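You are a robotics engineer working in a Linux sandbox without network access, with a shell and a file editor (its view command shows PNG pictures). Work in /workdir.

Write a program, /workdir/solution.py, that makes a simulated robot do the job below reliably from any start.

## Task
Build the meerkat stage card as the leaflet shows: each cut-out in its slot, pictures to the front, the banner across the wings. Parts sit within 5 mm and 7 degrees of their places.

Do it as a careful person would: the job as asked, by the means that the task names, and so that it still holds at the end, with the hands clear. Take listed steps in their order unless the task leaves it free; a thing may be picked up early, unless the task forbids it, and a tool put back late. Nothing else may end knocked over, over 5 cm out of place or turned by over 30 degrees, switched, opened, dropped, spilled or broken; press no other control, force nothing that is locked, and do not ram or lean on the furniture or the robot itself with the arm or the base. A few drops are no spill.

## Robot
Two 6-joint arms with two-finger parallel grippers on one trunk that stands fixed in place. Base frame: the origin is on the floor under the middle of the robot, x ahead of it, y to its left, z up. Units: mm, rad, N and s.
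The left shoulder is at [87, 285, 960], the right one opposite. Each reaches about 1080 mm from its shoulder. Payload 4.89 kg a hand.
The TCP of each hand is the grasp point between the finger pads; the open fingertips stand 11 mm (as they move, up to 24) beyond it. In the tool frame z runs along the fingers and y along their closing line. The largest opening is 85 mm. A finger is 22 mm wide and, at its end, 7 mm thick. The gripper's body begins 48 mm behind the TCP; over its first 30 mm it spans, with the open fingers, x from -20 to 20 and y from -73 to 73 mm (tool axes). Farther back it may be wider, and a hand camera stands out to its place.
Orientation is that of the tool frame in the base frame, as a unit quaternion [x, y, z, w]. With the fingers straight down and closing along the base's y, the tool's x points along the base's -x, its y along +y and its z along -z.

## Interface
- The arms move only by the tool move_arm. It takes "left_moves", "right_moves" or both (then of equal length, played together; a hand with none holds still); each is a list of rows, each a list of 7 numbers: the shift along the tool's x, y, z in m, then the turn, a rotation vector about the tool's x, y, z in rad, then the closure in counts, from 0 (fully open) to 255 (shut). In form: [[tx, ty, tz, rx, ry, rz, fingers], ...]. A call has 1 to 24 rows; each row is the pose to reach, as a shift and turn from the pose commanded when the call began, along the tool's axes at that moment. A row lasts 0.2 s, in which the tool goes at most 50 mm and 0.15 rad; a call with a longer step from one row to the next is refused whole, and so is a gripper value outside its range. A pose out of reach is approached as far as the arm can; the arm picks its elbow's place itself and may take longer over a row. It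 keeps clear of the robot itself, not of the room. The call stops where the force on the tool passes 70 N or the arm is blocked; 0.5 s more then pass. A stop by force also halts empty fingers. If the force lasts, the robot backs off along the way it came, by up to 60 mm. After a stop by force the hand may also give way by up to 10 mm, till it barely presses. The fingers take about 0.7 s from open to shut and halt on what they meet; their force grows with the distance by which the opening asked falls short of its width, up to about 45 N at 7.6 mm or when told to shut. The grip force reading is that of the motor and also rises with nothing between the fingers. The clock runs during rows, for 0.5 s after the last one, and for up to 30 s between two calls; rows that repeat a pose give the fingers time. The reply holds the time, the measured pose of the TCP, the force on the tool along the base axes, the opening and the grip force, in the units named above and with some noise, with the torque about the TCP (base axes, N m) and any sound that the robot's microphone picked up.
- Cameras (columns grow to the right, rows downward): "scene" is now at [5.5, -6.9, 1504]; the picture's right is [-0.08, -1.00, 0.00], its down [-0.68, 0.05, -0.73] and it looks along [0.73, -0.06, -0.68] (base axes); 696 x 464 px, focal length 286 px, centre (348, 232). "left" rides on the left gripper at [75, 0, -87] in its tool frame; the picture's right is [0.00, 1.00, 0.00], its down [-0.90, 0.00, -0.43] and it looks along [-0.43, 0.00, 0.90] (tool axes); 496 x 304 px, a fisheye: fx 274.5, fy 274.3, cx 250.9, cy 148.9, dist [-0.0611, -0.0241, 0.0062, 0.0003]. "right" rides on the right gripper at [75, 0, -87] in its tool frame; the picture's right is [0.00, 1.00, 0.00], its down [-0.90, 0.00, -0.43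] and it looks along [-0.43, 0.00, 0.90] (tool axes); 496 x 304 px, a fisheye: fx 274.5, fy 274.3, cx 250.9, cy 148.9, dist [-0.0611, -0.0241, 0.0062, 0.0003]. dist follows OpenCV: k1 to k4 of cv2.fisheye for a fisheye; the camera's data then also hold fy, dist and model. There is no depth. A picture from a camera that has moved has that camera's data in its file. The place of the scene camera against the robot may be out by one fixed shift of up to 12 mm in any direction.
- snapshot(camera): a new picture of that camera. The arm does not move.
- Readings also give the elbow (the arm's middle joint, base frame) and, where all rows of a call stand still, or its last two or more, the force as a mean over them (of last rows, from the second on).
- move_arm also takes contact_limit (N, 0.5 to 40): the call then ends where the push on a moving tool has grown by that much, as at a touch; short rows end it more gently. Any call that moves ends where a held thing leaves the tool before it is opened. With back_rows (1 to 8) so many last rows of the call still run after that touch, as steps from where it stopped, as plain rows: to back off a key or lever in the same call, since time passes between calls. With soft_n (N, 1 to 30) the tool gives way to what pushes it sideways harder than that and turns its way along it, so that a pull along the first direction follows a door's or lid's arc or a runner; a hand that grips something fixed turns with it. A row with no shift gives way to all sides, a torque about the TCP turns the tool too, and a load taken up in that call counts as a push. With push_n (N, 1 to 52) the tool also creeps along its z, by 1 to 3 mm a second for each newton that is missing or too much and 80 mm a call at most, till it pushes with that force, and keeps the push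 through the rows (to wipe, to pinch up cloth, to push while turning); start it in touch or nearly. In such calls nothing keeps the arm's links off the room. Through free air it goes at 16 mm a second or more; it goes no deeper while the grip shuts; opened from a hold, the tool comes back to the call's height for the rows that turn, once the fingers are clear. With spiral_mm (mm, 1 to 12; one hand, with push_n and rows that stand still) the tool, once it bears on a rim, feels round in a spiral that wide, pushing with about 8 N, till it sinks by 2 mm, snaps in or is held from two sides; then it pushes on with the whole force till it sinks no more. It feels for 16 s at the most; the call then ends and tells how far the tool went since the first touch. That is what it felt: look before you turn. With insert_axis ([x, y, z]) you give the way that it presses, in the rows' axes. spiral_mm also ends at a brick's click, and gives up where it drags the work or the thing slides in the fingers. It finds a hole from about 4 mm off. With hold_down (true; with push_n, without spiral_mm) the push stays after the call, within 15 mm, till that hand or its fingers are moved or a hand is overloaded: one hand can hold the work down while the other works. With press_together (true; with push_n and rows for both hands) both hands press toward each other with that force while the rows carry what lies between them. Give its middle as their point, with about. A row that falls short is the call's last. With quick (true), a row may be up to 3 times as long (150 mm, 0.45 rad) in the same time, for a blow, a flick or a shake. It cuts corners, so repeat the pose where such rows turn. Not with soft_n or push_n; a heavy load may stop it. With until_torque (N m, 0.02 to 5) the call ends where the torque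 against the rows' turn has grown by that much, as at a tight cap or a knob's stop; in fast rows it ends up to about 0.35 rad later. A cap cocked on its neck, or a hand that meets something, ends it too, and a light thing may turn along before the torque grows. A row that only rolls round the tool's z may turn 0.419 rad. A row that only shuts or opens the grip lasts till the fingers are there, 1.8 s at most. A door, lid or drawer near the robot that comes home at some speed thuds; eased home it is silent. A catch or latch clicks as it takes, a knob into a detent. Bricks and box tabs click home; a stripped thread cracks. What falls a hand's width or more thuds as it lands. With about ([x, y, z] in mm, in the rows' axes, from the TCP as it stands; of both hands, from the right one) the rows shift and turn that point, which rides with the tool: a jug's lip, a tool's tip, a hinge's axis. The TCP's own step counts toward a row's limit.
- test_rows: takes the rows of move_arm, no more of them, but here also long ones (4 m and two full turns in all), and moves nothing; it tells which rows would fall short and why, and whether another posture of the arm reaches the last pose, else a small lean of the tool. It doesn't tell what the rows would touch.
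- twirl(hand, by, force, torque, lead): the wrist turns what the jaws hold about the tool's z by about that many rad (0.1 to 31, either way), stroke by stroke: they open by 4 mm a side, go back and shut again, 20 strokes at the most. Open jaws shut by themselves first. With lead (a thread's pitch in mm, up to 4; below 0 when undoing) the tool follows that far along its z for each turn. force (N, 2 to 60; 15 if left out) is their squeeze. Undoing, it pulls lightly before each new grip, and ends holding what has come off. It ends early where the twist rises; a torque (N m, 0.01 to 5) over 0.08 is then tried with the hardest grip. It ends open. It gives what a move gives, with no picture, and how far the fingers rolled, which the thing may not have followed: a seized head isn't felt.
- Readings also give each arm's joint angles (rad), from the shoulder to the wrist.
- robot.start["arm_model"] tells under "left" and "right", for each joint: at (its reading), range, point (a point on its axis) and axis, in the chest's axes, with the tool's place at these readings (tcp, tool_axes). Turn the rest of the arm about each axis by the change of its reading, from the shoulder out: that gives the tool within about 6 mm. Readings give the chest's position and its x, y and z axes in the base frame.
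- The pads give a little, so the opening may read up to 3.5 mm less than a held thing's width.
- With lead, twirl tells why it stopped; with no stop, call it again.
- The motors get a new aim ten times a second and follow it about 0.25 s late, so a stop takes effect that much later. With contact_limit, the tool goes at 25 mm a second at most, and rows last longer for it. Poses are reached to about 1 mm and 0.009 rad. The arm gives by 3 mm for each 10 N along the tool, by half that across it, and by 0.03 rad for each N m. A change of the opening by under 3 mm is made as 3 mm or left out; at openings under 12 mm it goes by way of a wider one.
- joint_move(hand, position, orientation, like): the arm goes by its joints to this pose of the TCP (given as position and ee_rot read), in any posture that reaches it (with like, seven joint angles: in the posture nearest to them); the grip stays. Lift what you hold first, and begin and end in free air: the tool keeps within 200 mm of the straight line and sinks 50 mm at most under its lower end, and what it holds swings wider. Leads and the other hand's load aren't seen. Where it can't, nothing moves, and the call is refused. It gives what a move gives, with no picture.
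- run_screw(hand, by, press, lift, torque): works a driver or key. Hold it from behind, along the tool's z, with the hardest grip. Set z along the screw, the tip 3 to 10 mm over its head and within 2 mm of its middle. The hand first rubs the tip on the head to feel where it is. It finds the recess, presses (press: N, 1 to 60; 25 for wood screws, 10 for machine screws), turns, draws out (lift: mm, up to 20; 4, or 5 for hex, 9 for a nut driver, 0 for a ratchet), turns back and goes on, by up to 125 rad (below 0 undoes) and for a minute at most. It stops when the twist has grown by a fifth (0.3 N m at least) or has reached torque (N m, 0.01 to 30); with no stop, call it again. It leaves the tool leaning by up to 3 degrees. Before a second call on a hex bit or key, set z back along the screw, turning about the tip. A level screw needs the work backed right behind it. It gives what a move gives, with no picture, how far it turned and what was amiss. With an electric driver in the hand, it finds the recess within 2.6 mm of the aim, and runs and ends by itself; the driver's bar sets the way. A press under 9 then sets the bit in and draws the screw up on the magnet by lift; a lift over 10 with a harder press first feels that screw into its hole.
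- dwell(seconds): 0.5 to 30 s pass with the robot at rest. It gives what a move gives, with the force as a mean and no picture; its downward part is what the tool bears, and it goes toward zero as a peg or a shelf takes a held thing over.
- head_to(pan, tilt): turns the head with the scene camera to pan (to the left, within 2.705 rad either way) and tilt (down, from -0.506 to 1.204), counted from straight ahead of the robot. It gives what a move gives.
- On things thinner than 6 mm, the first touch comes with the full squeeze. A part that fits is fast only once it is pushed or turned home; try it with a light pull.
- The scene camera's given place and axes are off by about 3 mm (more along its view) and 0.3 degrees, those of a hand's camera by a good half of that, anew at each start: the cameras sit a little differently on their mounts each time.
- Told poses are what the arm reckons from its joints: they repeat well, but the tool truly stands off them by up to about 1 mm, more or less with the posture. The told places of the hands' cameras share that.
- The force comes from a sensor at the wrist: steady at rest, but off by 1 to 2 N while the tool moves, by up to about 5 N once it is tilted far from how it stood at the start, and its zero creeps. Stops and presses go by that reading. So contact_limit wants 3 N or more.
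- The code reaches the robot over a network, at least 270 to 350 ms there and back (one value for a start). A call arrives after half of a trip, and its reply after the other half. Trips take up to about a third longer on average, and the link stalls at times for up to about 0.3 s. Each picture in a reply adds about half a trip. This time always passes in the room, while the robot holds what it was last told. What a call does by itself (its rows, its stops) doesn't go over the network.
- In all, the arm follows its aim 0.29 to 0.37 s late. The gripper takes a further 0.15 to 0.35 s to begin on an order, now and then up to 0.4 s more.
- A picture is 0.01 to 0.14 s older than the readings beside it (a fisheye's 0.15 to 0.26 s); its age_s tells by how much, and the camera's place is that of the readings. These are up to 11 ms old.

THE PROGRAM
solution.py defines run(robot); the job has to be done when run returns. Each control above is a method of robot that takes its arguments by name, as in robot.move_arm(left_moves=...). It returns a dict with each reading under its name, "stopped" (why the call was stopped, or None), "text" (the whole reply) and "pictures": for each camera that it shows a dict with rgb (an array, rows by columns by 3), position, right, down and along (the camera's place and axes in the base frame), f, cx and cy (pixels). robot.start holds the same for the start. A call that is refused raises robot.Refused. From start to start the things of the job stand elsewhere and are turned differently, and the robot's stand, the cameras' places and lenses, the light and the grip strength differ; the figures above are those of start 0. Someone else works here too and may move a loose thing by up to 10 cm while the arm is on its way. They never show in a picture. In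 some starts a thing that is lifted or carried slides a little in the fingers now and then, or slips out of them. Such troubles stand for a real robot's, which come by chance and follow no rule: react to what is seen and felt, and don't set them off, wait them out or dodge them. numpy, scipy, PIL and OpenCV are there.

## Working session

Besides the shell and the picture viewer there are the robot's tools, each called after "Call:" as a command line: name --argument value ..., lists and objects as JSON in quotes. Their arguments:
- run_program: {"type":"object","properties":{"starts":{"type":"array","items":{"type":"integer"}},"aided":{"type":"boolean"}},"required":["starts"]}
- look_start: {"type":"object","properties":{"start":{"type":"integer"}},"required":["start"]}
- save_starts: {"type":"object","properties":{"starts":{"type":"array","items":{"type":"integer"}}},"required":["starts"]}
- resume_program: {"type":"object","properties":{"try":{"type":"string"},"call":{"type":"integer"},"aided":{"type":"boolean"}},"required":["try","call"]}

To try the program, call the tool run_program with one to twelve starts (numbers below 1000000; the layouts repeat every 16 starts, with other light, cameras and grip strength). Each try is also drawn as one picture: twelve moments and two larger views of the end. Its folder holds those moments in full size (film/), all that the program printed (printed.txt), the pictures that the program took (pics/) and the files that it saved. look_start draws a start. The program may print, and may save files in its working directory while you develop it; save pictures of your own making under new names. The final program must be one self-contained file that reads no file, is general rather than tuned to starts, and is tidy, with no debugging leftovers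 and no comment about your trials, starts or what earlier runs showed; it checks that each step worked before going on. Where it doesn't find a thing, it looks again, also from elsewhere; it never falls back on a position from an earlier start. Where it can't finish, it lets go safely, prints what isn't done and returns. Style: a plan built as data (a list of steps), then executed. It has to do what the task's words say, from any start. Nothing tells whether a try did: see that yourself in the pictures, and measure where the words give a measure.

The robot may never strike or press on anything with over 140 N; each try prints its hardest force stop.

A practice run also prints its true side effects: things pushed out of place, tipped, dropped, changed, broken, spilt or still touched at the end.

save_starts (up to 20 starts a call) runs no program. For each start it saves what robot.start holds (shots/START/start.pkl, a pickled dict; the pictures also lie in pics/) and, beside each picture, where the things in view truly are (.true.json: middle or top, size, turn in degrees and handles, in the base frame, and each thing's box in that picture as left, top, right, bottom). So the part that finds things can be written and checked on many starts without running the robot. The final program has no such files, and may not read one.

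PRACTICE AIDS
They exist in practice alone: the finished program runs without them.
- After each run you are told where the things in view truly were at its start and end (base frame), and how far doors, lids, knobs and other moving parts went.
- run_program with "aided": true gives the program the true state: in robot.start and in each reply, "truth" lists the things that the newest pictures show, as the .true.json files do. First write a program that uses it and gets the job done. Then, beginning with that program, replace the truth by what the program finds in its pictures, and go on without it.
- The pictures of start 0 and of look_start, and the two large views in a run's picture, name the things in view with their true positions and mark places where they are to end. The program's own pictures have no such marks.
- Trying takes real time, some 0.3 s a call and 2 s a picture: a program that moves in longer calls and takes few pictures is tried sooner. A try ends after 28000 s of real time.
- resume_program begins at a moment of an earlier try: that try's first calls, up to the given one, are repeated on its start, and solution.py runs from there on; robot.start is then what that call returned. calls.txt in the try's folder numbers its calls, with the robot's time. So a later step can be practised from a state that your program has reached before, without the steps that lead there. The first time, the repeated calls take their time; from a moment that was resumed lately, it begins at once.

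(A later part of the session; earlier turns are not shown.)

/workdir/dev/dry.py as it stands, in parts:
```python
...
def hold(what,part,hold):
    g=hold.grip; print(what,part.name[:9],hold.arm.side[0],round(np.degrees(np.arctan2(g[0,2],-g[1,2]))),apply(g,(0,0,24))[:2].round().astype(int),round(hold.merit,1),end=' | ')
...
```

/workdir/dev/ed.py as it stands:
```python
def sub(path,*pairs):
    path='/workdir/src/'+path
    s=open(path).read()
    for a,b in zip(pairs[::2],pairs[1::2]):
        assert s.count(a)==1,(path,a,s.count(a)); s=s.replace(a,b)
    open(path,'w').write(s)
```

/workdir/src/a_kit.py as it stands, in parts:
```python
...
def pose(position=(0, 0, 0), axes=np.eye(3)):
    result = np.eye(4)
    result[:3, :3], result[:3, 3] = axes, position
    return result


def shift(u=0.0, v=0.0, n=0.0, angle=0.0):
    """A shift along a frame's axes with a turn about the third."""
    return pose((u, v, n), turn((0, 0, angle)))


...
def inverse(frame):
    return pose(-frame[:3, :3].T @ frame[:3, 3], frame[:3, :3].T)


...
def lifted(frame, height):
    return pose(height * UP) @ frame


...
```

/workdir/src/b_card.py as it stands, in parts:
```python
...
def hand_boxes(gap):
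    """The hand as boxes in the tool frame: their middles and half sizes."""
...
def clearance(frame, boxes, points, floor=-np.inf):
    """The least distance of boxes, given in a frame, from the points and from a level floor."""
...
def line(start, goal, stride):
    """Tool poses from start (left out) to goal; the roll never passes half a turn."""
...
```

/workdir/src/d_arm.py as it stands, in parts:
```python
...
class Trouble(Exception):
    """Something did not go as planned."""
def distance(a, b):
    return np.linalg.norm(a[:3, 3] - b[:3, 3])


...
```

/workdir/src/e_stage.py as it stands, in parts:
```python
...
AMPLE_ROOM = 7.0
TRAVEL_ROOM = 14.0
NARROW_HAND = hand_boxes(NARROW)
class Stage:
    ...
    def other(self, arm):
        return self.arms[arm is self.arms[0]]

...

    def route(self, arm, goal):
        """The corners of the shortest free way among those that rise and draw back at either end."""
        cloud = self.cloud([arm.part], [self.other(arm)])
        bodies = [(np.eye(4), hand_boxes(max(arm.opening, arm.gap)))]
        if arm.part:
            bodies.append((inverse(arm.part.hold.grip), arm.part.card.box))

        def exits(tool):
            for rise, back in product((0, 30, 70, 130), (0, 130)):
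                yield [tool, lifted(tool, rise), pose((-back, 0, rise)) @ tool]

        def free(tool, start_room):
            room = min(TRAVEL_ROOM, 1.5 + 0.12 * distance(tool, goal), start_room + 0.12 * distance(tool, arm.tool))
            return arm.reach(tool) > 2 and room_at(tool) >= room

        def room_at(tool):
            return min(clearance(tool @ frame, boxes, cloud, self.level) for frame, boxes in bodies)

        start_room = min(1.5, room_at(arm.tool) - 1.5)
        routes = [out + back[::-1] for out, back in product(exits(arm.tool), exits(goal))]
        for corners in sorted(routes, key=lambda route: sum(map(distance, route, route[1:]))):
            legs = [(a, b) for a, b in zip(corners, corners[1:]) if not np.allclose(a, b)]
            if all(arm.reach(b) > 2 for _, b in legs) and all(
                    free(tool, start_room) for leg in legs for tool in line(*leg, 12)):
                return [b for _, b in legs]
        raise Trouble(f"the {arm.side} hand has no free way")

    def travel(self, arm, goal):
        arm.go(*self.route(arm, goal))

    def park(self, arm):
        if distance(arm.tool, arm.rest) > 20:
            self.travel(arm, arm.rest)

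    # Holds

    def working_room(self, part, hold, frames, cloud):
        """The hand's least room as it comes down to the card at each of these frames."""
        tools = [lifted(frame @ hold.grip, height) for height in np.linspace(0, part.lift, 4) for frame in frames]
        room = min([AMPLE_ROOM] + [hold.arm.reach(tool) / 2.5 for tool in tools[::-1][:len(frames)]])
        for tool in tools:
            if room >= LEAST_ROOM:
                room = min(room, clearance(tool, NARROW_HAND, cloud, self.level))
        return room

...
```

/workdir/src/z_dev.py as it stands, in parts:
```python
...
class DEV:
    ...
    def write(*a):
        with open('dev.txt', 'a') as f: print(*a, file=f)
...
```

```bash
cd /workdir && python3 - <<'EOF'
exec(open('dev/ed.py').read())
s=open('src/e_stage.py').read()
a=s.index("    def route"); b=s.index("    def travel")
s=s[:a]+'''    def route(self, arm, goal):
        """The corners of the shortest free way among those that rise and draw back at either end."""
        cloud = self.cloud([arm.part], [self.other(arm)])
        bodies = [(np.eye(4), hand_boxes(max(arm.opening, arm.gap)))]
        if arm.part:
            bodies.append((inverse(arm.part.hold.grip), arm.part.card.box))

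        def room_at(tool):
            return min(clearance(tool @ frame, boxes, cloud, self.level) for frame, boxes in bodies)

        def free(a, b):
            """Near the ends of the way, the room may dwindle to what there is."""
            return np.allclose(a, b) or arm.reach(b) > 1 and all(
                arm.reach(tool) > 1 and room_at(tool) >= min(
                    [wanted] + [room + 0.12 * distance(tool, end) for end, room in ends])
                for tool in line(a, b, 12))

        def exits(tool):
            for out in [lifted(tool, rise) for rise in (30, 70, 130)] + [tool @ shift(n=-50), tool]:
                if free(tool, out):
                    yield [tool, out]
                    for back in (pose((-130, 0, 0)) @ out, pose((-130, 0, 70)) @ out):
                        if free(out, back):
                            yield [tool, out, back]

        ends = [(arm.tool, min(1.5, room_at(arm.tool) - 1.5)), (goal, 1.5)]
        for wanted in TRAVEL_ROOMS:
            if free(arm.tool, goal):
                return [goal]
            routes = [out + back[::-1] for out, back in product(exits(arm.tool), exits(goal))]
            for corners in sorted(routes, key=lambda route: sum(map(distance, route, route[1:]))):
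                if all(map(free, corners, corners[1:])):
                    return [b for a, b in zip(corners, corners[1:]) if not np.allclose(a, b)]
        raise Trouble(f"the {arm.side} hand has no free way")

'''+s[b:]
open('src/e_stage.py','w').write(s)
sub('e_stage.py',"TRAVEL_ROOM = 14.0","TRAVEL_ROOMS = (14.0, 7.0, 3.0)",
"[hold.arm.reach(tool) / 2.5 for tool in tools[::-1][:len(frames)]]","[2 + hold.arm.reach(tool) / 5 for tool in tools[::-1][:len(frames)]]")
EOF
python3 dev/dry.py "[(0,0),(0,50),(0,-50),(50,0),(50,50),(50,-50)]"
```

```text
# 0 0
take sky l 30 [-3 96] -0.2 | take sun l 20 [-2 82] -1.2 | take high dune r -10 [-31  44] -4.6 | take low dune r -40 [15 24] -1.1 | take termite m l 0 [ 1 30] 0.1 | take tree r -10 [-2 64] 0.5 | take trotting  r -40 [12 41] -3.4 | take meerkat p l 0 [-4 14] 0.7 | take standing  l 0 [ 1 54] 0.1 | take boulder l 0 [-6 14] -2.3 | take aloe l -20 [-4 11] -0.3 | take grass l 10 [-4 12] -1.3 | take grass r 0 [1 8] -0.0 | take wing l 0 [  1 100] 0.8 | take wing r 0 [  1 100] 0.8 | take banner r 0 [-3 12] -0.1 | 
time 9.5094473361969 1913

# 0 50
take sky l 20 [ 5 94] 0.2 | take sun l 20 [ 4 83] -0.6 | take high dune l 40 [-15  34] -2.3 | take low dune r -40 [15 24] -1.1 | take termite m l 0 [ 1 30] 0.7 | take tree r -20 [-1 65] 0.3 | take trotting  l -40 [12 41] -3.4 | take meerkat p l 0 [-4 14] 0.7 | take standing  l 0 [ 1 54] 0.1 | take boulder l 0 [-6 14] -2.3 | take aloe l -20 [-4 11] -0.3 | take grass l 10 [-4 12] -1.3 | take grass r 0 [1 8] -0.0 | take wing l 0 [  1 100] 0.8 | take wing r 0 [  1 100] 0.8 | take banner r 0 [-3 12] -0.1 | 
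time 6.925044298171997 3818

# 0 -50
take sky l 40 [ 1 98] -0.4 | take sun l 30 [ 1 88] -2.4 | take high dune r 0 [-20  42] -2.2 | take low dune r -40 [15 24] -1.1 | take termite m r -40 [-4 26] -0.2 | take tree r 0 [ 1 64] 0.8 | take trotting  r -40 [12 41] -3.4 | take meerkat p l 0 [-4 14] 0.7 | take standing  l 0 [ 1 54] 0.1 | take boulder l 0 [-6 14] -2.3 | take aloe r -20 [-4 11] -0.3 | take grass l 10 [-4 12] -1.3 | take grass r 0 [1 8] -0.0 | take wing l 0 [  1 100] 0.8 | take wing r 0 [  1 100] 0.8 | take banner r 0 [-3 12] -0.1 | 
time 7.415725231170654 5730

# 50 0
take sky l 50 [ -2 104] -3.4 | take sun l 40 [ 3 92] -4.5 | take high dune r -40 [ 5 18] -0.6 | pass high dune l 50 [-5 37] -1.0 | (5s) take low dune r -40 [15 24] -1.1 | take termite m l 20 [ 5 37] -1.1 | take tree r -20 [ 2 64] 0.0 | take trotting  l 60 [-9 18] -4.9 | take meerkat p l 10 [ 0 15] 0.5 | take standing  l 0 [ 1 54] 0.1 | take boulder l 0 [-6 14] -2.3 | take aloe l -10 [ 6 13] -0.6 | take grass l 10 [-4 12] -1.3 | take grass r 0 [1 8] -0.0 | take wing l 0 [  1 100] 0.8 | take wing r 0 [  1 100] 0.8 | take banner r 0 [-3 12] -0.1 | 
time 11.966928243637085 7721

# 50 50
take sky l 40 [ 1 98] -2.5 | take sun l 30 [ 8 84] -3.1 | take high dune r -40 [ 5 18] -0.6 | pass high dune l 50 [-5 37] -1.0 | (6s) take low dune r -40 [23 22] -1.4 | take termite m l 10 [-2 35] -0.4 | take tree r -30 [ 6 64] -0.3 | TROUBLE the left hand has no free way | take trotting  l -30 [15 38] -4.4 | take meerkat p l 0 [-4 14] 0.7 | take standing  l 0 [ 1 54] 0.1 | take boulder l 0 [-6 14] -2.3 | take aloe l -20 [-4 11] -0.3 | take grass l 10 [-4 12] -1.3 | take grass r 0 [1 8] -0.0 | take wing l 0 [  1 100] 0.8 | take wing r 0 [  1 100] 0.8 | take banner r -10 [-2 12] -0.3 | 
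time 13.109766244888306 9619

# 50 -50
take sky l 60 [-21 106] -4.4 | take sun l 40 [-12  71] -1.7 | pass sun r -40 [-5 92] -4.1 | (5s) take high dune r -40 [ 5 18] -0.6 | pass high dune l 50 [-5 37] -1.0 | (5s) take low dune r -40 [15 24] -1.1 | take termite m r -50 [-1 20] -2.2 | take tree r -10 [ 4 63] 0.3 | take trotting  r -50 [13 42] -3.7 | take meerkat p l 20 [ 1 15] 0.2 | take standing  l 10 [ 1 53] -0.1 | take boulder l 0 [-6 14] -2.3 | take aloe r -40 [-6 19] -1.2 | take grass l 10 [-4 12] -1.3 | take grass r 0 [1 8] -0.0 | take wing l 0 [  1 100] 0.8 | take wing r 0 [  1 100] 0.8 | take banner r 0 [-3 12] -0.1 | 
time 16.425819873809814 11740
```

```bash
cd /workdir && ls && wc -l src/*.py dev/*.py && cat src/a_kit.py src/b_card.py
```

```text
dev
pics
runs
shots
solution.py
src
start0
  172 src/a_kit.py
  216 src/b_card.py
  196 src/c_view.py
  112 src/d_arm.py
  166 src/e_stage.py
  284 src/f_job.py
   35 src/z_dev.py
    5 dev/build.py
   68 dev/cal1.py
   32 dev/cam.py
   37 dev/dry.py
    6 dev/ed.py
   22 dev/ld.py
   40 dev/lib0.py
   47 dev/lib1.py
   46 dev/plan0.py
   19 dev/shapes0.py
   43 dev/snap.py
   15 dev/t1.py
   18 dev/t2.py
   11 dev/t3.py
   19 dev/t4.py
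   16 dev/t5.py
   16 dev/t6.py
   19 dev/t7.py
   34 dev/trace.py
 1694 total
"""Builds the meerkat stage card.

The plinth, the racks and the cut-outs are found by matching their outlines in
the pictures.  A plan of steps in the leaflet's order is then made and carried
out.  One hand carries a cut-out and sees it edge-on over its slot, the other
looks at its face; the last fraction of a millimetre is found by feel.

Units are mm, rad and N.  Poses are 4 x 4 matrices.  A flat thing's own frame
has u to the right, v up its face and n out of its face; a cut-out's origin is
in the middle of its shoulders, the plinth's and a rack's in the middle of the top.
"""
from dataclasses import dataclass
from functools import cached_property
from itertools import product

import cv2
import numpy as np
from scipy.ndimage import gaussian_filter1d
from scipy.spatial.transform import Rotation


# ------------------------------------------------------------------ the kit

def mirrored(half):
    return [(-u, v) for u, v in half] + [(u, v) for u, v in half[::-1] if u]


@dataclass
class Shape:
    tab: float              # width of the tab
    tint: tuple             # log(red / green), log(blue / green), against the plinth's top
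    figure: list            # outline of the coloured figure, clockwise
    margin: float = 0.0     # white card around the figure
    plain: bool = False     # its cut edges have about the colour of its face


THICKNESS = 3.0
TAB_DEPTH = 14.0
WING_NOTCH = 16.0
SHAPES = {
    "sky": Shape(90, (-0.30, 0.36), mirrored([(95, 0), (95, 106), (93, 110), (89, 112)])),
    "sun": Shape(16, (0.13, -0.78), mirrored([
        (13, 0), (13, 7), (6, 7), (6, 52), (13, 55), (19, 61), (22.3, 68.5), (23, 75), (21.5, 82),
        (17, 89.5), (11, 94), (4, 96.7)])),
    "high dune": Shape(44, (0.34, -0.43), [
        (-45, 0), (-45, 40), (-40, 45), (-32, 49.5), (-22, 52), (-12, 50.5), (-2, 46), (10, 39),
        (22, 30), (34, 22.5), (45, 17.5), (45, 0)]),
    "low dune": Shape(38, (0.30, 0.08), [
        (-45, 0), (-45, 15.5), (-30, 21.5), (-15, 30), (0, 37), (10, 40), (22, 41.3), (34, 39),
        (45, 33), (45, 0)]),
    "tree": Shape(22, (-0.40, -0.33), [
        (-2, -1), (-1.5, 15), (-2, 30), (-5, 42), (-10, 54), (-16, 62), (-31, 62.3), (-33.5, 64.5),
        (-32, 69), (-22, 76), (-10, 80.5), (2, 81.7), (14, 80), (25, 74.5), (32, 68), (33.5, 64.5),
        (31, 62.3), (17, 62), (10, 52), (5, 40), (3, 30), (3.5, 15), (2, -1)], 2.5),
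    "termite mound": Shape(26, (0.61, -0.08), [
        (-20.5, 0), (-21.3, 13), (-19, 20), (-12, 27.5), (-8.5, 33), (-7.7, 40), (-7.5, 52),
        (-5, 57.5), (0, 60), (3, 58.5), (4, 54), (4, 42), (6, 39.8), (12, 41), (14.5, 40),
        (15.5, 34), (14.5, 12), (15.5, 7.5), (21, 7), (21, 0)]),
    "trotting meerkat": Shape(30, (0.18, -0.19), [
        (-11.5, 3), (-8, 7), (-7.5, 12), (-11, 18), (-18, 22), (-20.5, 25.5), (-19, 27.5),
        (-10, 29.7), (-5, 28), (-3, 24), (8, 25), (13, 24), (16.5, 29), (17.5, 38), (15.5, 46.5),
        (17.5, 48.5), (20.3, 44), (20.3, 32), (19, 24), (16.5, 18), (17.5, 4), (11, 3), (12, 8),
        (9, 12.5), (-2, 12.5), (-4, 7), (-8, 3)], 2.5),
    "standing meerkat": Shape(24, (0.18, -0.19), [
        (-19, 3), (-19, 8), (-16.5, 16), (-14, 26), (-13, 38), (-10, 50), (-6, 58), (-6, 64),
        (-7.5, 69), (-5, 73.5), (0, 75), (7, 72), (12, 71.5), (13, 68.5), (10, 65.5), (5, 63.5),
        (6, 55), (11, 49), (13.5, 43), (11, 40.5), (8, 42), (7, 30), (3.5, 23), (9, 19), (16, 15),
        (18.7, 9), (17, 3.5), (12, 2), (0, 3.7), (-14, 2.3)], 2.5),
    "meerkat pup": Shape(19, (0.18, -0.19), [
        (-14.3, 3), (-13, 8), (-8.5, 12.5), (-7.5, 20), (-6, 28), (-11, 34), (-10.5, 37), (-3, 37),
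        (3, 35), (5.3, 30.5), (4.5, 26), (6.5, 13), (12, 8), (14, 3.5), (12, 2.5), (0, 3.3)], 2.5),
    "grass": Shape(28, (-0.17, -0.30), mirrored([
        (21, 0), (21, 7), (18, 13.5), (13.5, 18.5), (7, 20), (0, 22)])),
    "boulder": Shape(20, (-0.02, 0.13), mirrored([
        (18.5, 0), (18.2, 7), (15.5, 13), (11, 18), (5.5, 21), (0, 21.7)]), plain=True),
    "aloe": Shape(14, (-0.49, 0.10), mirrored([
        (15, 0), (15, 10), (18, 13), (18, 16.5), (15, 19), (11.5, 20), (12, 26), (9, 28), (4, 28),
        (2.5, 32), (0, 33)])),
    "wing": Shape(30, (0.22, 0.71), mirrored([
        (21, 0), (16, 104), (12, 120), (5, 120), (2, 116), (2, 104)]), plain=True),
    "banner": Shape(0, (-0.02, 0.11), mirrored([
        (105.5, -14), (107.5, -9), (107.5, 0), (112.5, 0), (112.5, -9), (114.5, -14), (124, -14),
        (124, 24)]), plain=True),
}

# The leaflet, in its order: the shape, its place on the plinth (u, v, height) and its turn.
LEAFLET = [
    ("sky", (0, 78, 0), 0), ("sun", (48, 50, 0), 0),
    ("high dune", (-48, 22, 0), 0), ("low dune", (48, 22, 0), 0),
    ("termite mound", (68, -6, 0), 0), ("tree", (-58, -6, 0), 0),
    ("trotting meerkat", (-56, -34, 0), 0), ("meerkat pup", (46, -34, 0), 0),
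    ("standing meerkat", (0, -34, 0), 0),
    ("boulder", (-24, -64, 0), 0), ("aloe", (22, -64, 0), 0),
    ("grass", (-70, -64, 0), 0), ("grass", (70, -64, 0), 0),
    ("wing", (-110, -64, 0), np.pi / 2), ("wing", (110, -64, 0), -np.pi / 2),
    ("banner", (0, -64, 104), 0),
]
PLINTH_SIZE = (250, 190)
SLOT_FRAME = (6, 10)        # the printed frame of a slot: how much longer than the tab, how wide
RACK_SIZES = [(232, 272), (272, 165)]
BOARD_HEIGHT = 18.0
RACK_TINT = (0.10, -0.12)
PLINTH_TINT = (0.09, -0.21)


# ----------------------------------------------------------------- geometry

UP = np.array([0.0, 0.0, 1.0])
NOTHING = np.zeros((0, 3))


def turn(vector):
    return Rotation.from_rotvec(vector).as_matrix()


def turn_of(matrix):
    return Rotation.from_matrix(matrix[:3, :3]).as_rotvec()


def pose(position=(0, 0, 0), axes=np.eye(3)):
    result = np.eye(4)
    result[:3, :3], result[:3, 3] = axes, position
    return result


def shift(u=0.0, v=0.0, n=0.0, angle=0.0):
    """A shift along a frame's axes with a turn about the third."""
    return pose((u, v, n), turn((0, 0, angle)))


def small_move(x):
    """Three shifts in mm and three turns in mrad, as a pose."""
    return pose(x[:3], turn(np.asarray(x[3:6]) / 1000))


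def inverse(frame):
    return pose(-frame[:3, :3].T @ frame[:3, 3], frame[:3, :3].T)


def apply(frame, points):
    return np.asarray(points, float) @ frame[:3, :3].T + frame[:3, 3]


def lifted(frame, height):
    return pose(height * UP) @ frame


def upright(u, v, height=0.0, angle=0.0):
    """A card standing on a level top, in the frame of that top."""
    return shift(u, v, height, angle) @ pose(axes=turn((np.pi / 2, 0, 0)))


def flat(points, n=0.0):
    return np.column_stack([points, np.broadcast_to(n, len(points))])


def rectangle(width, height, u=0.0, v=0.0):
    return [(u + a * width / 2, v + b * height / 2) for a, b in ((-1, -1), (-1, 1), (1, 1), (1, -1))]


def edge_points(polygon, spacing, closed=True, inset=0.0):
    """Points along a clockwise outline, with their outward normals."""
    corners = np.array(polygon, float)
    points, normals = [], []
    for a, b in list(zip(corners, np.roll(corners, -1, 0)))[:None if closed else -1]:
        length = np.linalg.norm(b - a)
        along = (b - a) / length
        count = max(1, round((length - 2 * inset) / spacing))
        for k in range(count):
            points.append(a + along * (inset + (length - 2 * inset) * (k + 0.5) / count))
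            normals.append((-along[1], along[0]))
    return np.array(points), np.array(normals)


# ----------------------------------------------------------------- patterns

@dataclass
class Pattern:
    """What a flat thing looks like, in its own frame."""
    points: np.ndarray      # on its edges
    normals: np.ndarray     # outward, at these points
    inner: np.ndarray       # points that have its tint
    tint: tuple
    front: float = 0.0      # how far its face lies before its origin
    rim: np.ndarray = False  # the points where a cut edge in view adds to the outline

    def seen_from(self, eye):
        """The edges in space; where a cut edge shows, the outline is that of the far face."""
        far = self.rim & (((eye[:2] - self.points) * self.normals).sum(1) > 0)
        return flat(self.points, np.where(far, -1, 1) * np.sign(eye[2]) * self.front)


def board_pattern(size, tint, marks=()):
    edges = [edge_points(rectangle(*size), 8, inset=2)] + [edge_points(m, 3, inset=2) for m in marks]
    inner, _ = edge_points(rectangle(size[0] - 14, size[1] - 14), 20)
    return Pattern(*map(np.vstack, zip(*edges)), inner, tint)


def slot_frames():
    for name, (u, v, _), angle in LEAFLET:
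        size = (SHAPES[name].tab + SLOT_FRAME[0], SLOT_FRAME[1])
        if SHAPES[name].tab:
            yield rectangle(*size[::-1 if angle else 1], u, v)


BARE_PLINTH = board_pattern(PLINTH_SIZE, (0, 0))
PLINTH = board_pattern(PLINTH_SIZE, (0, 0), slot_frames())
RACKS = [board_pattern(size, RACK_TINT) for size in RACK_SIZES]


class Card:
    """What follows from a cut-out's shape: its area, its patterns and its grips."""
    CORNER = np.array([-130.0, -20.0])      # of the area's image, which has 2 pixels a mm

    def __init__(self, shape):
        self.shape = shape
        figure = np.array(shape.figure, float)
        self.area = coloured = self._filled(figure)
        if shape.margin:
            foot = max(shape.tab / 2 + 4, np.abs(figure[figure[:, 1] < 10, 0]).max() + shape.margin)
            self.area = cv2.dilate(coloured, cv2.getStructuringElement(cv2.MORPH_ELLIPSE, (11, 11)))
            self.area[:40] = 0
            self.area |= self._filled(rectangle(2 * foot, 7, 0, 3.5))
        inner = self._cells(cv2.erode(coloured, np.ones((7, 7), np.uint8)), 2)
        inner = inner[inner[:, 1] > 3]
        inner = inner[::max(1, len(inner) // 40)]
        points, normals = edge_points(figure, max(1.5, cv2.arcLength(np.float32(figure), True) / 130))
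        rim = np.full(len(points), shape.plain)

        def pattern(keep):
            return Pattern(points[keep], normals[keep], inner, shape.tint, THICKNESS / 2, rim[keep])

        self.standing = pattern(points[:, 1] > -0.1)
        if shape.tab:
            self.area = self.area | self._filled(rectangle(shape.tab, TAB_DEPTH, 0, -TAB_DEPTH / 2))
            corners = rectangle(shape.tab, TAB_DEPTH, 0, -TAB_DEPTH / 2)
            for k, spacing in ((0, 0.6), (2, 0.6), (3, 2.0)):
                side = edge_points([corners[k], corners[(k + 1) % 4]], spacing, closed=False, inset=2)
                points, normals = np.vstack([points, side[0]]), np.vstack([normals, side[1]])
                rim = np.append(rim, np.ones(len(side[0]), bool))
        self.whole = pattern((np.abs(points[:, 1]) > 0.1) | (np.abs(points[:, 0]) > shape.tab / 2 + 1))
        self.cells = self._cells(self.area, 2)
        contour = cv2.findContours(self.area, cv2.RETR_EXTERNAL, cv2.CHAIN_APPROX_NONE)[0][0][:, 0]
        self.contour = contour / 2 + self.CORNER
        self.cloud = flat(np.vstack([self._cells(self.area, 5), self.contour[::6]]))
        self.low, self.high = self.contour.min(0), self.contour.max(0)
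        self.box = (flat([(self.low + self.high) / 2]), flat([(self.high - self.low) / 2], THICKNESS / 2))

    def _filled(self, polygon):
        image = np.zeros((300, 520), np.uint8)
        return cv2.fillPoly(image, [np.int32(np.round((np.array(polygon) - self.CORNER) * 2))], 1)

    def _cells(self, image, spacing):
        rows, columns = np.nonzero(image[::2 * spacing, ::2 * spacing])
        return np.column_stack([columns, rows]) * spacing + self.CORNER

    @cached_property
    def grips(self):
        """Ways to take it by its faces, the best first: (merit, tool pose in the card's frame)."""
        found = []
        for lean in np.radians(np.arange(-70, 71, 10)):
            back, side = np.array([-np.sin(lean), np.cos(lean)]), np.array([np.cos(lean), np.sin(lean)])
            across, height = self.cells @ side, self.cells @ back
            for middle in np.arange(across.min() + 3, across.max() - 3, max(3, np.ptp(across) / 21)):
                strip = np.sort(height[np.abs(across - middle) <= PAD_WIDTH / 2])[::-1]
                for area in (130, 200, 300, 450):
                    if len(strip) <= area // 4:
                        break
                    tip = strip[area // 4]
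                    if strip[0] - tip > 30 or height[np.abs(across - middle) < 45].max() - tip > 70:
                        break
                    tips = middle * side + tip * back
                    lever = abs((tips + 6 * back)[0])
                    merit = 2 * np.log(area / 300) - 1.5 * abs(lean) - lever / 25
                    for camera_side in (1, -1) if abs(lean) < 0.3 else (np.sign(lean),):
                        x, z = np.append(camera_side * side, 0), np.append(-back, 0)
                        axes = np.column_stack([x, np.cross(z, x), z])
                        found.append((merit, pose(np.append(tips + tip_depth(THICKNESS) * back, 0), axes)))
        return sorted(found, key=lambda entry: -entry[0])


CARDS = {name: Card(shape) for name, shape in SHAPES.items()}


# ------------------------------------------------------- the hand and the arm

WIDE, NARROW, SHUT = 85.0, 13.0, 0.0        # openings: to look, to go round a card, to hold it
PAD_WIDTH = 22.0
CAMERA = pose((75, 0, -87), turn((0, -np.radians(25.5), 0)) @ turn((0, 0, np.pi / 2)))
FINGERS_DOWN = np.diag([-1.0, 1.0, -1.0])


def tip_depth(gap):
    """How far the fingertips stand beyond the TCP: they swing on links."""
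    return np.sqrt(57.5 ** 2 - (gap / 2 - 5.5) ** 2) - 33.2


def hand_boxes(gap):
    """The hand as boxes in the tool frame: their middles and half sizes."""
    pad, tip = gap / 2, tip_depth(gap)
    swing = np.radians(39 - 46 * gap / WIDE)
    crank = np.array([30.6 + 31.7 * np.cos(swing), -83.5 + 31.7 * np.sin(swing)])
    knuckle, hinge = np.array([pad + 25.5, tip - 51]), np.array([pad + 7.5, tip - 44.5])
    half = [((0, pad + 3.7, tip - 4), (11, 3.7, 4)), ((0, pad + 6.3, tip - 24), (11, 6.3, 17))]
    for a, b, width, thickness in ((hinge, knuckle, 13, 4.5), (knuckle, crank, 13, 4.5),
                                   (hinge, (13, -77), 19.5, 6), (crank, (30, -84), 14, 6)):
        half += [((0, *point), (width, thickness, 5)) for point in np.linspace(a, b, 5)]
    boxes = half + [((x, -y, z), size) for (x, y, z), size in half]
    boxes += [((0, 0, -80), (19, 43, 15)), ((0, 0, -122), (39, 43, 34)), ((0, 0, -230), (58, 58, 76)),
              ((-42, 0, -104), (15, 18, 20)), ((66, 0, -98), (30, 20, 22))]
    return tuple(np.array(column, float) for column in zip(*boxes))


def hand_cloud(tool, gap):
    """Points all over the hand, in the frame in which the tool pose is given."""
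    points = []
    for middle, half in zip(*hand_boxes(gap)):
        count = np.ceil(2 * half / (6 if half.min() < 18 else 18)).astype(int) + 1
        grid = np.stack(np.meshgrid(*[np.linspace(-1, 1, n) for n in count]), -1).reshape(-1, 3)
        points.append(middle + half * grid[np.abs(grid).max(1) == 1])
    return apply(tool, np.vstack(points))


def clearance(frame, boxes, points, floor=-np.inf):
    """The least distance of boxes, given in a frame, from the points and from a level floor."""
    middles, halves = boxes
    least = min(40, (apply(frame, middles)[:, 2] - halves @ np.abs(frame[2, :3])).min() - floor)
    local = apply(inverse(frame), points)
    local = local[((local > (middles - halves).min(0) - least) & (local < (middles + halves).max(0) + least)).all(1)]
    if not len(local):
        return least
    squares = sum(np.maximum(np.abs(local[:, k, None] - middles[:, k]) - halves[:, k], 0) ** 2 for k in range(3))
    return min(least, np.sqrt(squares.min()))


def attitude(tool):
    """A tool's lean from straight down (a level rotation vector) and its roll."""
    axis = np.cross(UP, -tool[:3, 2])
    lean = axis / np.sinc(np.arccos(np.clip(-tool[2, 2], -1, 1)) / np.pi)
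    rest = turn(-lean) @ tool[:3, :3] @ FINGERS_DOWN
    return np.array([lean[0], lean[1], np.arctan2(rest[1, 0], rest[0, 0])])


def line(start, goal, stride):
    """Tool poses from start (left out) to goal; the roll never passes half a turn."""
    a, b = attitude(start), attitude(goal)
    way = goal[:3, 3] - start[:3, 3]
    count = int(np.ceil(max(np.linalg.norm(way) / stride,
                            (np.linalg.norm((b - a)[:2]) + abs(b[2] - a[2])) / 0.13, 1)))
    poses = []
    for share in np.arange(1, count + 1) / count:
        x, y, roll = a + share * (b - a)
        poses.append(pose(start[:3, 3] + share * way, turn((x, y, 0)) @ turn((0, 0, roll)) @ FINGERS_DOWN))
    return poses


def looking_at(target, heading, elevation, distance):
    """The tool pose from which the hand's camera looks at a point."""
    along = turn((0, 0, np.radians(heading))) @ turn((0, np.radians(elevation), 0))
    camera = pose(target - distance * along[:, 0], along[:, [1, 2, 0]])
    return camera @ inverse(CAMERA)


class Reach:
    """How far a tool pose lies within an arm's reach, by the arm's model."""

    def __init__(self, start, side):
        model = start["arm_model"][side]
        point, across = np.array(model["point"]), np.array(model["axis"][1])
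        fingers = np.array(model["tool_axes"][2])
        wrist = point[6] + fingers * ((point[5] - point[6]) @ fingers)
        self.base = point[0] + start["chest position"]
        self.offset = (wrist - point[0]) @ across
        self.span = sum(np.linalg.norm(np.cross(point[b] - point[a], across)) for a, b in ((1, 3), (3, 4)))
        self.knuckle = np.linalg.norm(wrist - point[5])
        self.hand = np.linalg.norm(model["tcp"] - wrist)

    def __call__(self, tool):
        wrist = tool[:3, 3] - self.hand * tool[:3, 2] - self.base
        if np.hypot(*wrist[:2]) < 1.5 * abs(self.offset) or abs(attitude(tool)[2]) > np.radians(130):
            return -np.inf
        heading = np.arctan2(wrist[1], wrist[0]) - np.arcsin(self.offset / np.hypot(*wrist[:2]))
        across = np.array([-np.sin(heading), np.cos(heading), 0.0])
        knuckle = np.cross(tool[:3, 2], across)
        if np.linalg.norm(knuckle) < 0.3:
            return -np.inf
        end = wrist - self.offset * across - self.knuckle * knuckle / np.linalg.norm(knuckle)
        return self.span - np.linalg.norm(end)
```

```bash
cd /workdir && cat src/c_view.py src/d_arm.py
```

```text
# ------------------------------------------------------------------- vision

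def tint_of(colours):
    return np.log((colours[..., ::2] + 8) / (colours[..., 1:2] + 8))


class View:
    """A picture, the place of its camera and the things that may block the sight."""

    def __init__(self, picture, mount=np.eye(4), white=(0, 0), blockers=NOTHING):
        axes = np.column_stack([picture[name] for name in ("right", "down", "along")])
        self.frame = pose(picture["position"], Rotation.from_matrix(axes).as_matrix()) @ mount
        self.focal = np.array([picture["f"], picture.get("fy", picture["f"])])
        self.centre = np.array([picture["cx"], picture["cy"]])
        self.fisheye = picture.get("dist")
        self.image = np.float32(picture["rgb"])
        self.white, self.blockers = np.array(white), blockers

    def project(self, points):
        """The pixels of points that are given in the camera's frame."""
        side = np.hypot(points[..., 0], points[..., 1]) + 1e-9
        angle = np.minimum(np.arctan2(side, points[..., 2]), 1.3)
        if self.fisheye is None:
            radius = np.tan(angle)
        else:
            radius = angle * np.polyval([*self.fisheye[::-1], 1], angle ** 2)
        return points[..., :2] * (radius / side)[..., None] * self.focal + self.centre

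    def pixels(self, points):
        return self.project(apply(inverse(self.frame), points))

    def shows(self, pixels, border=2):
        size = np.array(self.image.shape[1::-1]) - 1
        inside = ((pixels > border) & (pixels < size - border)).all(-1)
        if self.fisheye is not None:
            inside &= np.linalg.norm(pixels - self.centre, axis=-1) < 0.49 * size[0] - border
        return inside

    def colours(self, pixels):
        return cv2.remap(self.image, np.float32(pixels), None, cv2.INTER_CUBIC).clip(0, None)


def hidden(eye, points, blockers):
    """Which points have a blocker in the line of sight."""
    distance = np.linalg.norm(points - eye, axis=1)
    others = np.float32(blockers - eye)
    along = others @ np.float32((points - eye) / distance[:, None]).T
    aside = (others ** 2).sum(1)[:, None] - along ** 2
    return ((aside < 4.5 ** 2) & (along > 25) & (along < distance - 1)).any(0)


@dataclass
class Match:
    frame: np.ndarray
    score: float


class Sweep:
    """Pictures drawn onto parallel planes of a frame, to slide patterns over them."""

    def __init__(self, views, frame, low, high, spacing, depths=(0.0,)):
        self.frame, self.low, self.spacing, self.depths = frame, np.array(low), spacing, depths
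        grid = np.stack(np.meshgrid(*[np.arange(a, b, spacing) for a, b in zip(low, high)]), -1)
        self.edges = np.zeros((len(depths), *grid.shape[:2]), np.complex64)
        self.tints = np.zeros((*self.edges.shape, 2), np.float32)
        for k, depth in enumerate(depths):
            points = apply(frame, np.dstack([grid, np.full(grid.shape[:2], depth)]))
            count = np.full(grid.shape[:2], 1e-6, np.float32)
            for view in views:
                pixels = view.pixels(points)
                shown, colours = view.shows(pixels), view.colours(pixels)
                slope = cv2.Sobel(colours, -1, 1, 0) + 1j * cv2.Sobel(colours, -1, 0, 1)
                # Squared, a slope tells an edge's direction whichever side is the brighter.
                self.edges[k] += shown * (slope ** 2).sum(2) / ((np.abs(slope) ** 2).sum(2) + 60 ** 2)
                self.tints[k] += shown[..., None] * (tint_of(colours) - view.white)
                count += shown
            self.edges[k] /= np.maximum(count, 0.6 * len(views))
            self.tints[k] /= count[..., None]

    def forget(self, pattern, frame):
        """Wipes out a thing that has been found, so that its like can be found too."""
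        u, _, depth = apply(inverse(self.frame), frame[:3, 3])
        columns = self.low[0] + self.spacing * np.arange(self.edges.shape[2])
        near = np.ix_(np.abs(self.depths - depth) < 14, np.arange(self.edges.shape[1]),
                      np.abs(columns - u) < np.abs(pattern.points[:, 0]).max() + 3)
        self.edges[near], self.tints[near] = 0, np.inf

    def best(self, pattern, angles=(0.0,), rows=None, tint_weight=0.5):
        """The best place of the pattern; rows bounds its v."""
        likeness = np.exp(-((self.tints - np.float32(pattern.tint)) ** 2).sum(-1) / (2 * 0.2 ** 2))
        best = Match(self.frame, -np.inf)
        for angle in angles:
            spin = np.exp(1j * angle)
            cells = [np.round((group @ (1, 1j)) * spin / self.spacing) for group in (pattern.points, pattern.inner)]
            cells = [np.column_stack([group.real, group.imag]).astype(int) for group in cells]
            first = -np.vstack(cells).min(0)
            last = self.edges.shape[:0:-1] - np.vstack(cells).max(0)
            if rows is not None:
                bounds = np.round((np.array(rows) - self.low[1]) / self.spacing).astype(int)
                first[1], last[1] = max(first[1], bounds[0]), min(last[1], bounds[1] + 1)
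            if (last <= first).any():
                continue

            def under(volume, cell):
                return volume[:, first[1] + cell[1]:last[1] + cell[1], first[0] + cell[0]:last[0] + cell[0]]

            ways = np.complex64(np.conj((pattern.normals @ (1, 1j)) * spin) ** 2)
            score = sum((under(self.edges, cell) * way).real for cell, way in zip(cells[0], ways)) / len(ways)
            if tint_weight:
                score += tint_weight * (sum(under(likeness, cell) for cell in cells[1]) / len(cells[1]) - 0.5)
            k, row, column = np.unravel_index(score.argmax(), score.shape)
            if score.max() > best.score:
                u, v = self.low + (first + (column, row)) * self.spacing
                best = Match(self.frame @ shift(u, v, self.depths[k] - pattern.front, angle), score.max())
        return best


def search_near(views, pattern, frame, window, angles, spacing=1.5, depths=(0.0,), tint_weight=0.5):
    """Slides and turns a pattern in its plane, by up to window from a guessed frame."""
    spun = np.concatenate([(pattern.points @ (1, 1j)) * np.exp(1j * angle) for angle in angles])
    low = np.array([spun.real.min(), spun.imag.min()]) - window
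    high = np.array([spun.real.max(), spun.imag.max()]) + window
    sweep = Sweep(views, frame, low, high, spacing, np.add(depths, pattern.front))
    return sweep.best(pattern, angles, tint_weight=tint_weight)


def degrees(limit, step):
    return np.radians(np.arange(-limit, limit + step / 2, step))


class Marks:
    """Where a view has the edges of a pattern, looked for within some pixels of a guess."""

    def __init__(self, view, camera, pattern, frame, reach, blockers):
        self.view = view
        points = pattern.seen_from(apply(inverse(frame), camera[:3, 3]))
        local = inverse(camera) @ frame
        pixels = view.project(apply(local, points))
        shown = view.shows(pixels, reach + 3)
        shown[shown] = ~hidden(camera[:3, 3], apply(frame, points[shown]), np.vstack([view.blockers, blockers]))
        self.points, self.normals, pixels = points[shown], flat(pattern.normals[shown]), pixels[shown]
        along = view.project(apply(local, self.points + np.cross(UP, self.normals))) - pixels
        self.across = along[:, ::-1] * (1, -1) / np.linalg.norm(along, axis=1, keepdims=True)
        self.pixels, self.found = pixels, np.zeros(len(pixels), bool)
        if len(pixels):
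            steps = np.arange(-reach - 2, reach + 2.01, 0.5)
            profile = view.colours(pixels[:, None] + steps[:, None] * self.across[:, None])
            slope = np.linalg.norm(gaussian_filter1d(profile, 1.2, axis=1, order=1, mode="nearest"), axis=2)
            before, here, after = slope[:, 3:-5], slope[:, 4:-4], slope[:, 5:-3]
            peaks = here * (here >= before) * (here > after) * np.exp(-0.5 * (steps[4:-4] / reach) ** 2)
            at = np.arange(len(pixels)), peaks.argmax(1)
            self.found = peaks[at] > 2
            fraction = (before[at] - after[at]) / np.minimum(before[at] - 2 * here[at] + after[at], -1e-6)
            self.pixels = pixels + (steps[4:-4][at[1]] + 0.25 * fraction.clip(-1, 1))[:, None] * self.across

    def misfit(self, local, growth):
        pixels = self.view.project(apply(local, self.points + growth * self.normals))
        return ((pixels - self.pixels) * self.across).sum(1)[self.found]


def fit(views, pattern, frame, spread, reaches=(4, 2.5, 1.5), mount_spread=np.zeros(6), blockers=NOTHING):
    """Draws a pattern onto the edges in the views.

    spread tells how far the frame may be off (mm and mrad), mount_spread the
    same of the camera.  Returns the match, scored by the share of the edges in
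    sight that agree with it, and the camera's correction.
    """
    scale = np.concatenate([spread, mount_spread, [0.4]])
    free = np.flatnonzero(scale)
    x = np.zeros(13)

    def misfit(x):
        thing, mount = frame @ small_move(x[:6]), small_move(x[6:12])
        return np.concatenate([m.misfit(inverse(m.view.frame @ mount) @ thing, x[12]) for m in marks])

    for reach in reaches:
        marks = [Marks(view, view.frame @ small_move(x[6:12]), pattern, frame @ small_move(x[:6]), reach, blockers)
                 for view in views]
        errors = misfit(x)
        slopes = np.column_stack([misfit(x + 0.01 * step) - errors for step in np.diag(scale)[free]]) / 0.01
        for _ in range(4):
            weighted = slopes.T / (1 + (3 * errors / reach) ** 2)
            x[free] -= scale[free] * np.linalg.solve(weighted @ slopes + np.eye(len(free)),
                                                     weighted @ errors + x[free] / scale[free])
            errors = misfit(x)
    in_sight = np.vstack([m.normals[:, :2] for m in marks]) ** 2
    agreeing = in_sight[np.concatenate([m.found for m in marks])][np.abs(errors) < 1]
    shares = agreeing.sum(0) / np.maximum(in_sight.sum(0), 0.2 * (pattern.normals ** 2).sum(0))
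    return Match(frame @ small_move(x[:6]), shares.min()), small_move(x[6:12])


def levelled(frame, height=None):
    """A board's frame laid level."""
    return shift(*frame[:2, 3], frame[2, 3] if height is None else height, np.arctan2(frame[1, 0], frame[0, 0]))


# --------------------------------------------------------------------- arms

class Trouble(Exception):
    """Something did not go as planned."""


def distance(a, b):
    return np.linalg.norm(a[:3, 3] - b[:3, 3])


class Arm:
    def __init__(self, robot, side):
        self.robot, self.side = robot, side
        self.outward = 1 if side == "left" else -1
        self.reach = Reach(robot.start, side)
        self.rest = pose(self.reach.base + (500, 30 * self.outward, 90), FINGERS_DOWN)
        self.mount = np.eye(4)          # the camera's true pose against its told one
        self.offset = np.zeros(3)       # makes its positions agree with the other arm's
        self.white = PLINTH_TINT        # how this camera sees the plinth's top
        self.opening = WIDE
        self.part = None
        self._read(robot.start)

    def _read(self, reply):
        axes = Rotation.from_quat(reply[f"{self.side}_ee_rot"]).as_matrix()
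        self.tool = pose(reply[f"{self.side}_position"] + self.offset, axes)
        self.force = np.array(reply[f"{self.side}_force"])
        self.gap = reply[f"{self.side}_finger_gap"]

    def play(self, poses, **options):
        """Goes through the poses, one a row.  Tells whether a contact_limit ended it."""
        closure = 255 * (1 - self.opening / WIDE)
        for first in range(0, len(poses), 24):
            batch = poses[first:first + 24]
            steps = [inverse(self.tool) @ goal for goal in batch]
            rows = [np.hstack([step[:3, 3] / 1000, turn_of(step), closure]).tolist() for step in steps]
            try:
                reply = self.robot.move_arm(**{f"{self.side}_moves": rows}, **options)
            except self.robot.Refused as refusal:
                raise Trouble(f"a move of the {self.side} arm was refused: {refusal}") from None
            self._read(reply)
            DEV.moved(self, batch, options, reply)  #DEV
            if self.part and self.gap < THICKNESS / 2:
                name = self.part.name
                self.part.leave(None)
                raise Trouble(f"the {name} slipped out of the fingers")
            if reply["stopped"] and options:
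                return True
            if reply["stopped"] or distance(self.tool, batch[-1]) > 8:
                raise Trouble(f"the {self.side} arm did not get through: {reply['stopped'] or 'it fell short'}")
        return False

    def go(self, *goals, stride=35.0, **options):
        """Goes along straight lines, with a short rest at each corner."""
        poses, start = [], self.tool
        for goal in goals:
            poses += line(start, goal, np.clip(distance(start, goal) / 3, min(stride, 4), stride)) + [goal]
            start = goal
        return self.play(poses + [start], **options)

    def nudge(self, way, rows=1):
        self.play([pose(way * (k + 1) / rows) @ self.tool for k in range(rows)] + [pose(way) @ self.tool] * 2)

    def set_opening(self, opening):
        if opening != self.opening:
            self.opening = opening
            self.play([self.tool])

    def within_reach(self, tool):
        """The pose, drawn toward the shoulder as far as is needed."""
        inward = (self.reach.base - tool[:3, 3]) * (1, 1, 0)
        for share in np.arange(0, 0.5, 0.01):
            if self.reach(pose(share * inward) @ tool) > 20:
                break
        return pose(share * inward) @ tool


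@dataclass(eq=False)
class Hold:
    arm: Arm
    grip: np.ndarray        # the tool's pose in the card's frame
    merit: float = 0.0


@dataclass(eq=False)
class Part:
    name: str
    card: Card
    place: np.ndarray           # its frame in the plinth's, once it is set up
    frame: np.ndarray = None    # where it is while it is neither held nor set up, if known
    hold: Hold = None
    set_up: bool = False

    @property
    def depth(self):
        """How far it goes into its slot; the banner's notches and those of the wings add up."""
        return TAB_DEPTH if self.card.shape.tab else TAB_DEPTH + WING_NOTCH

    @property
    def lift(self):
        return self.depth + HOVER

    def take(self, hold):
        if self.hold:
            self.hold.arm.part = None
        self.hold, self.set_up, hold.arm.part = hold, False, self

    def leave(self, frame):
        self.hold.arm.part = None
        self.hold, self.frame = None, frame
```

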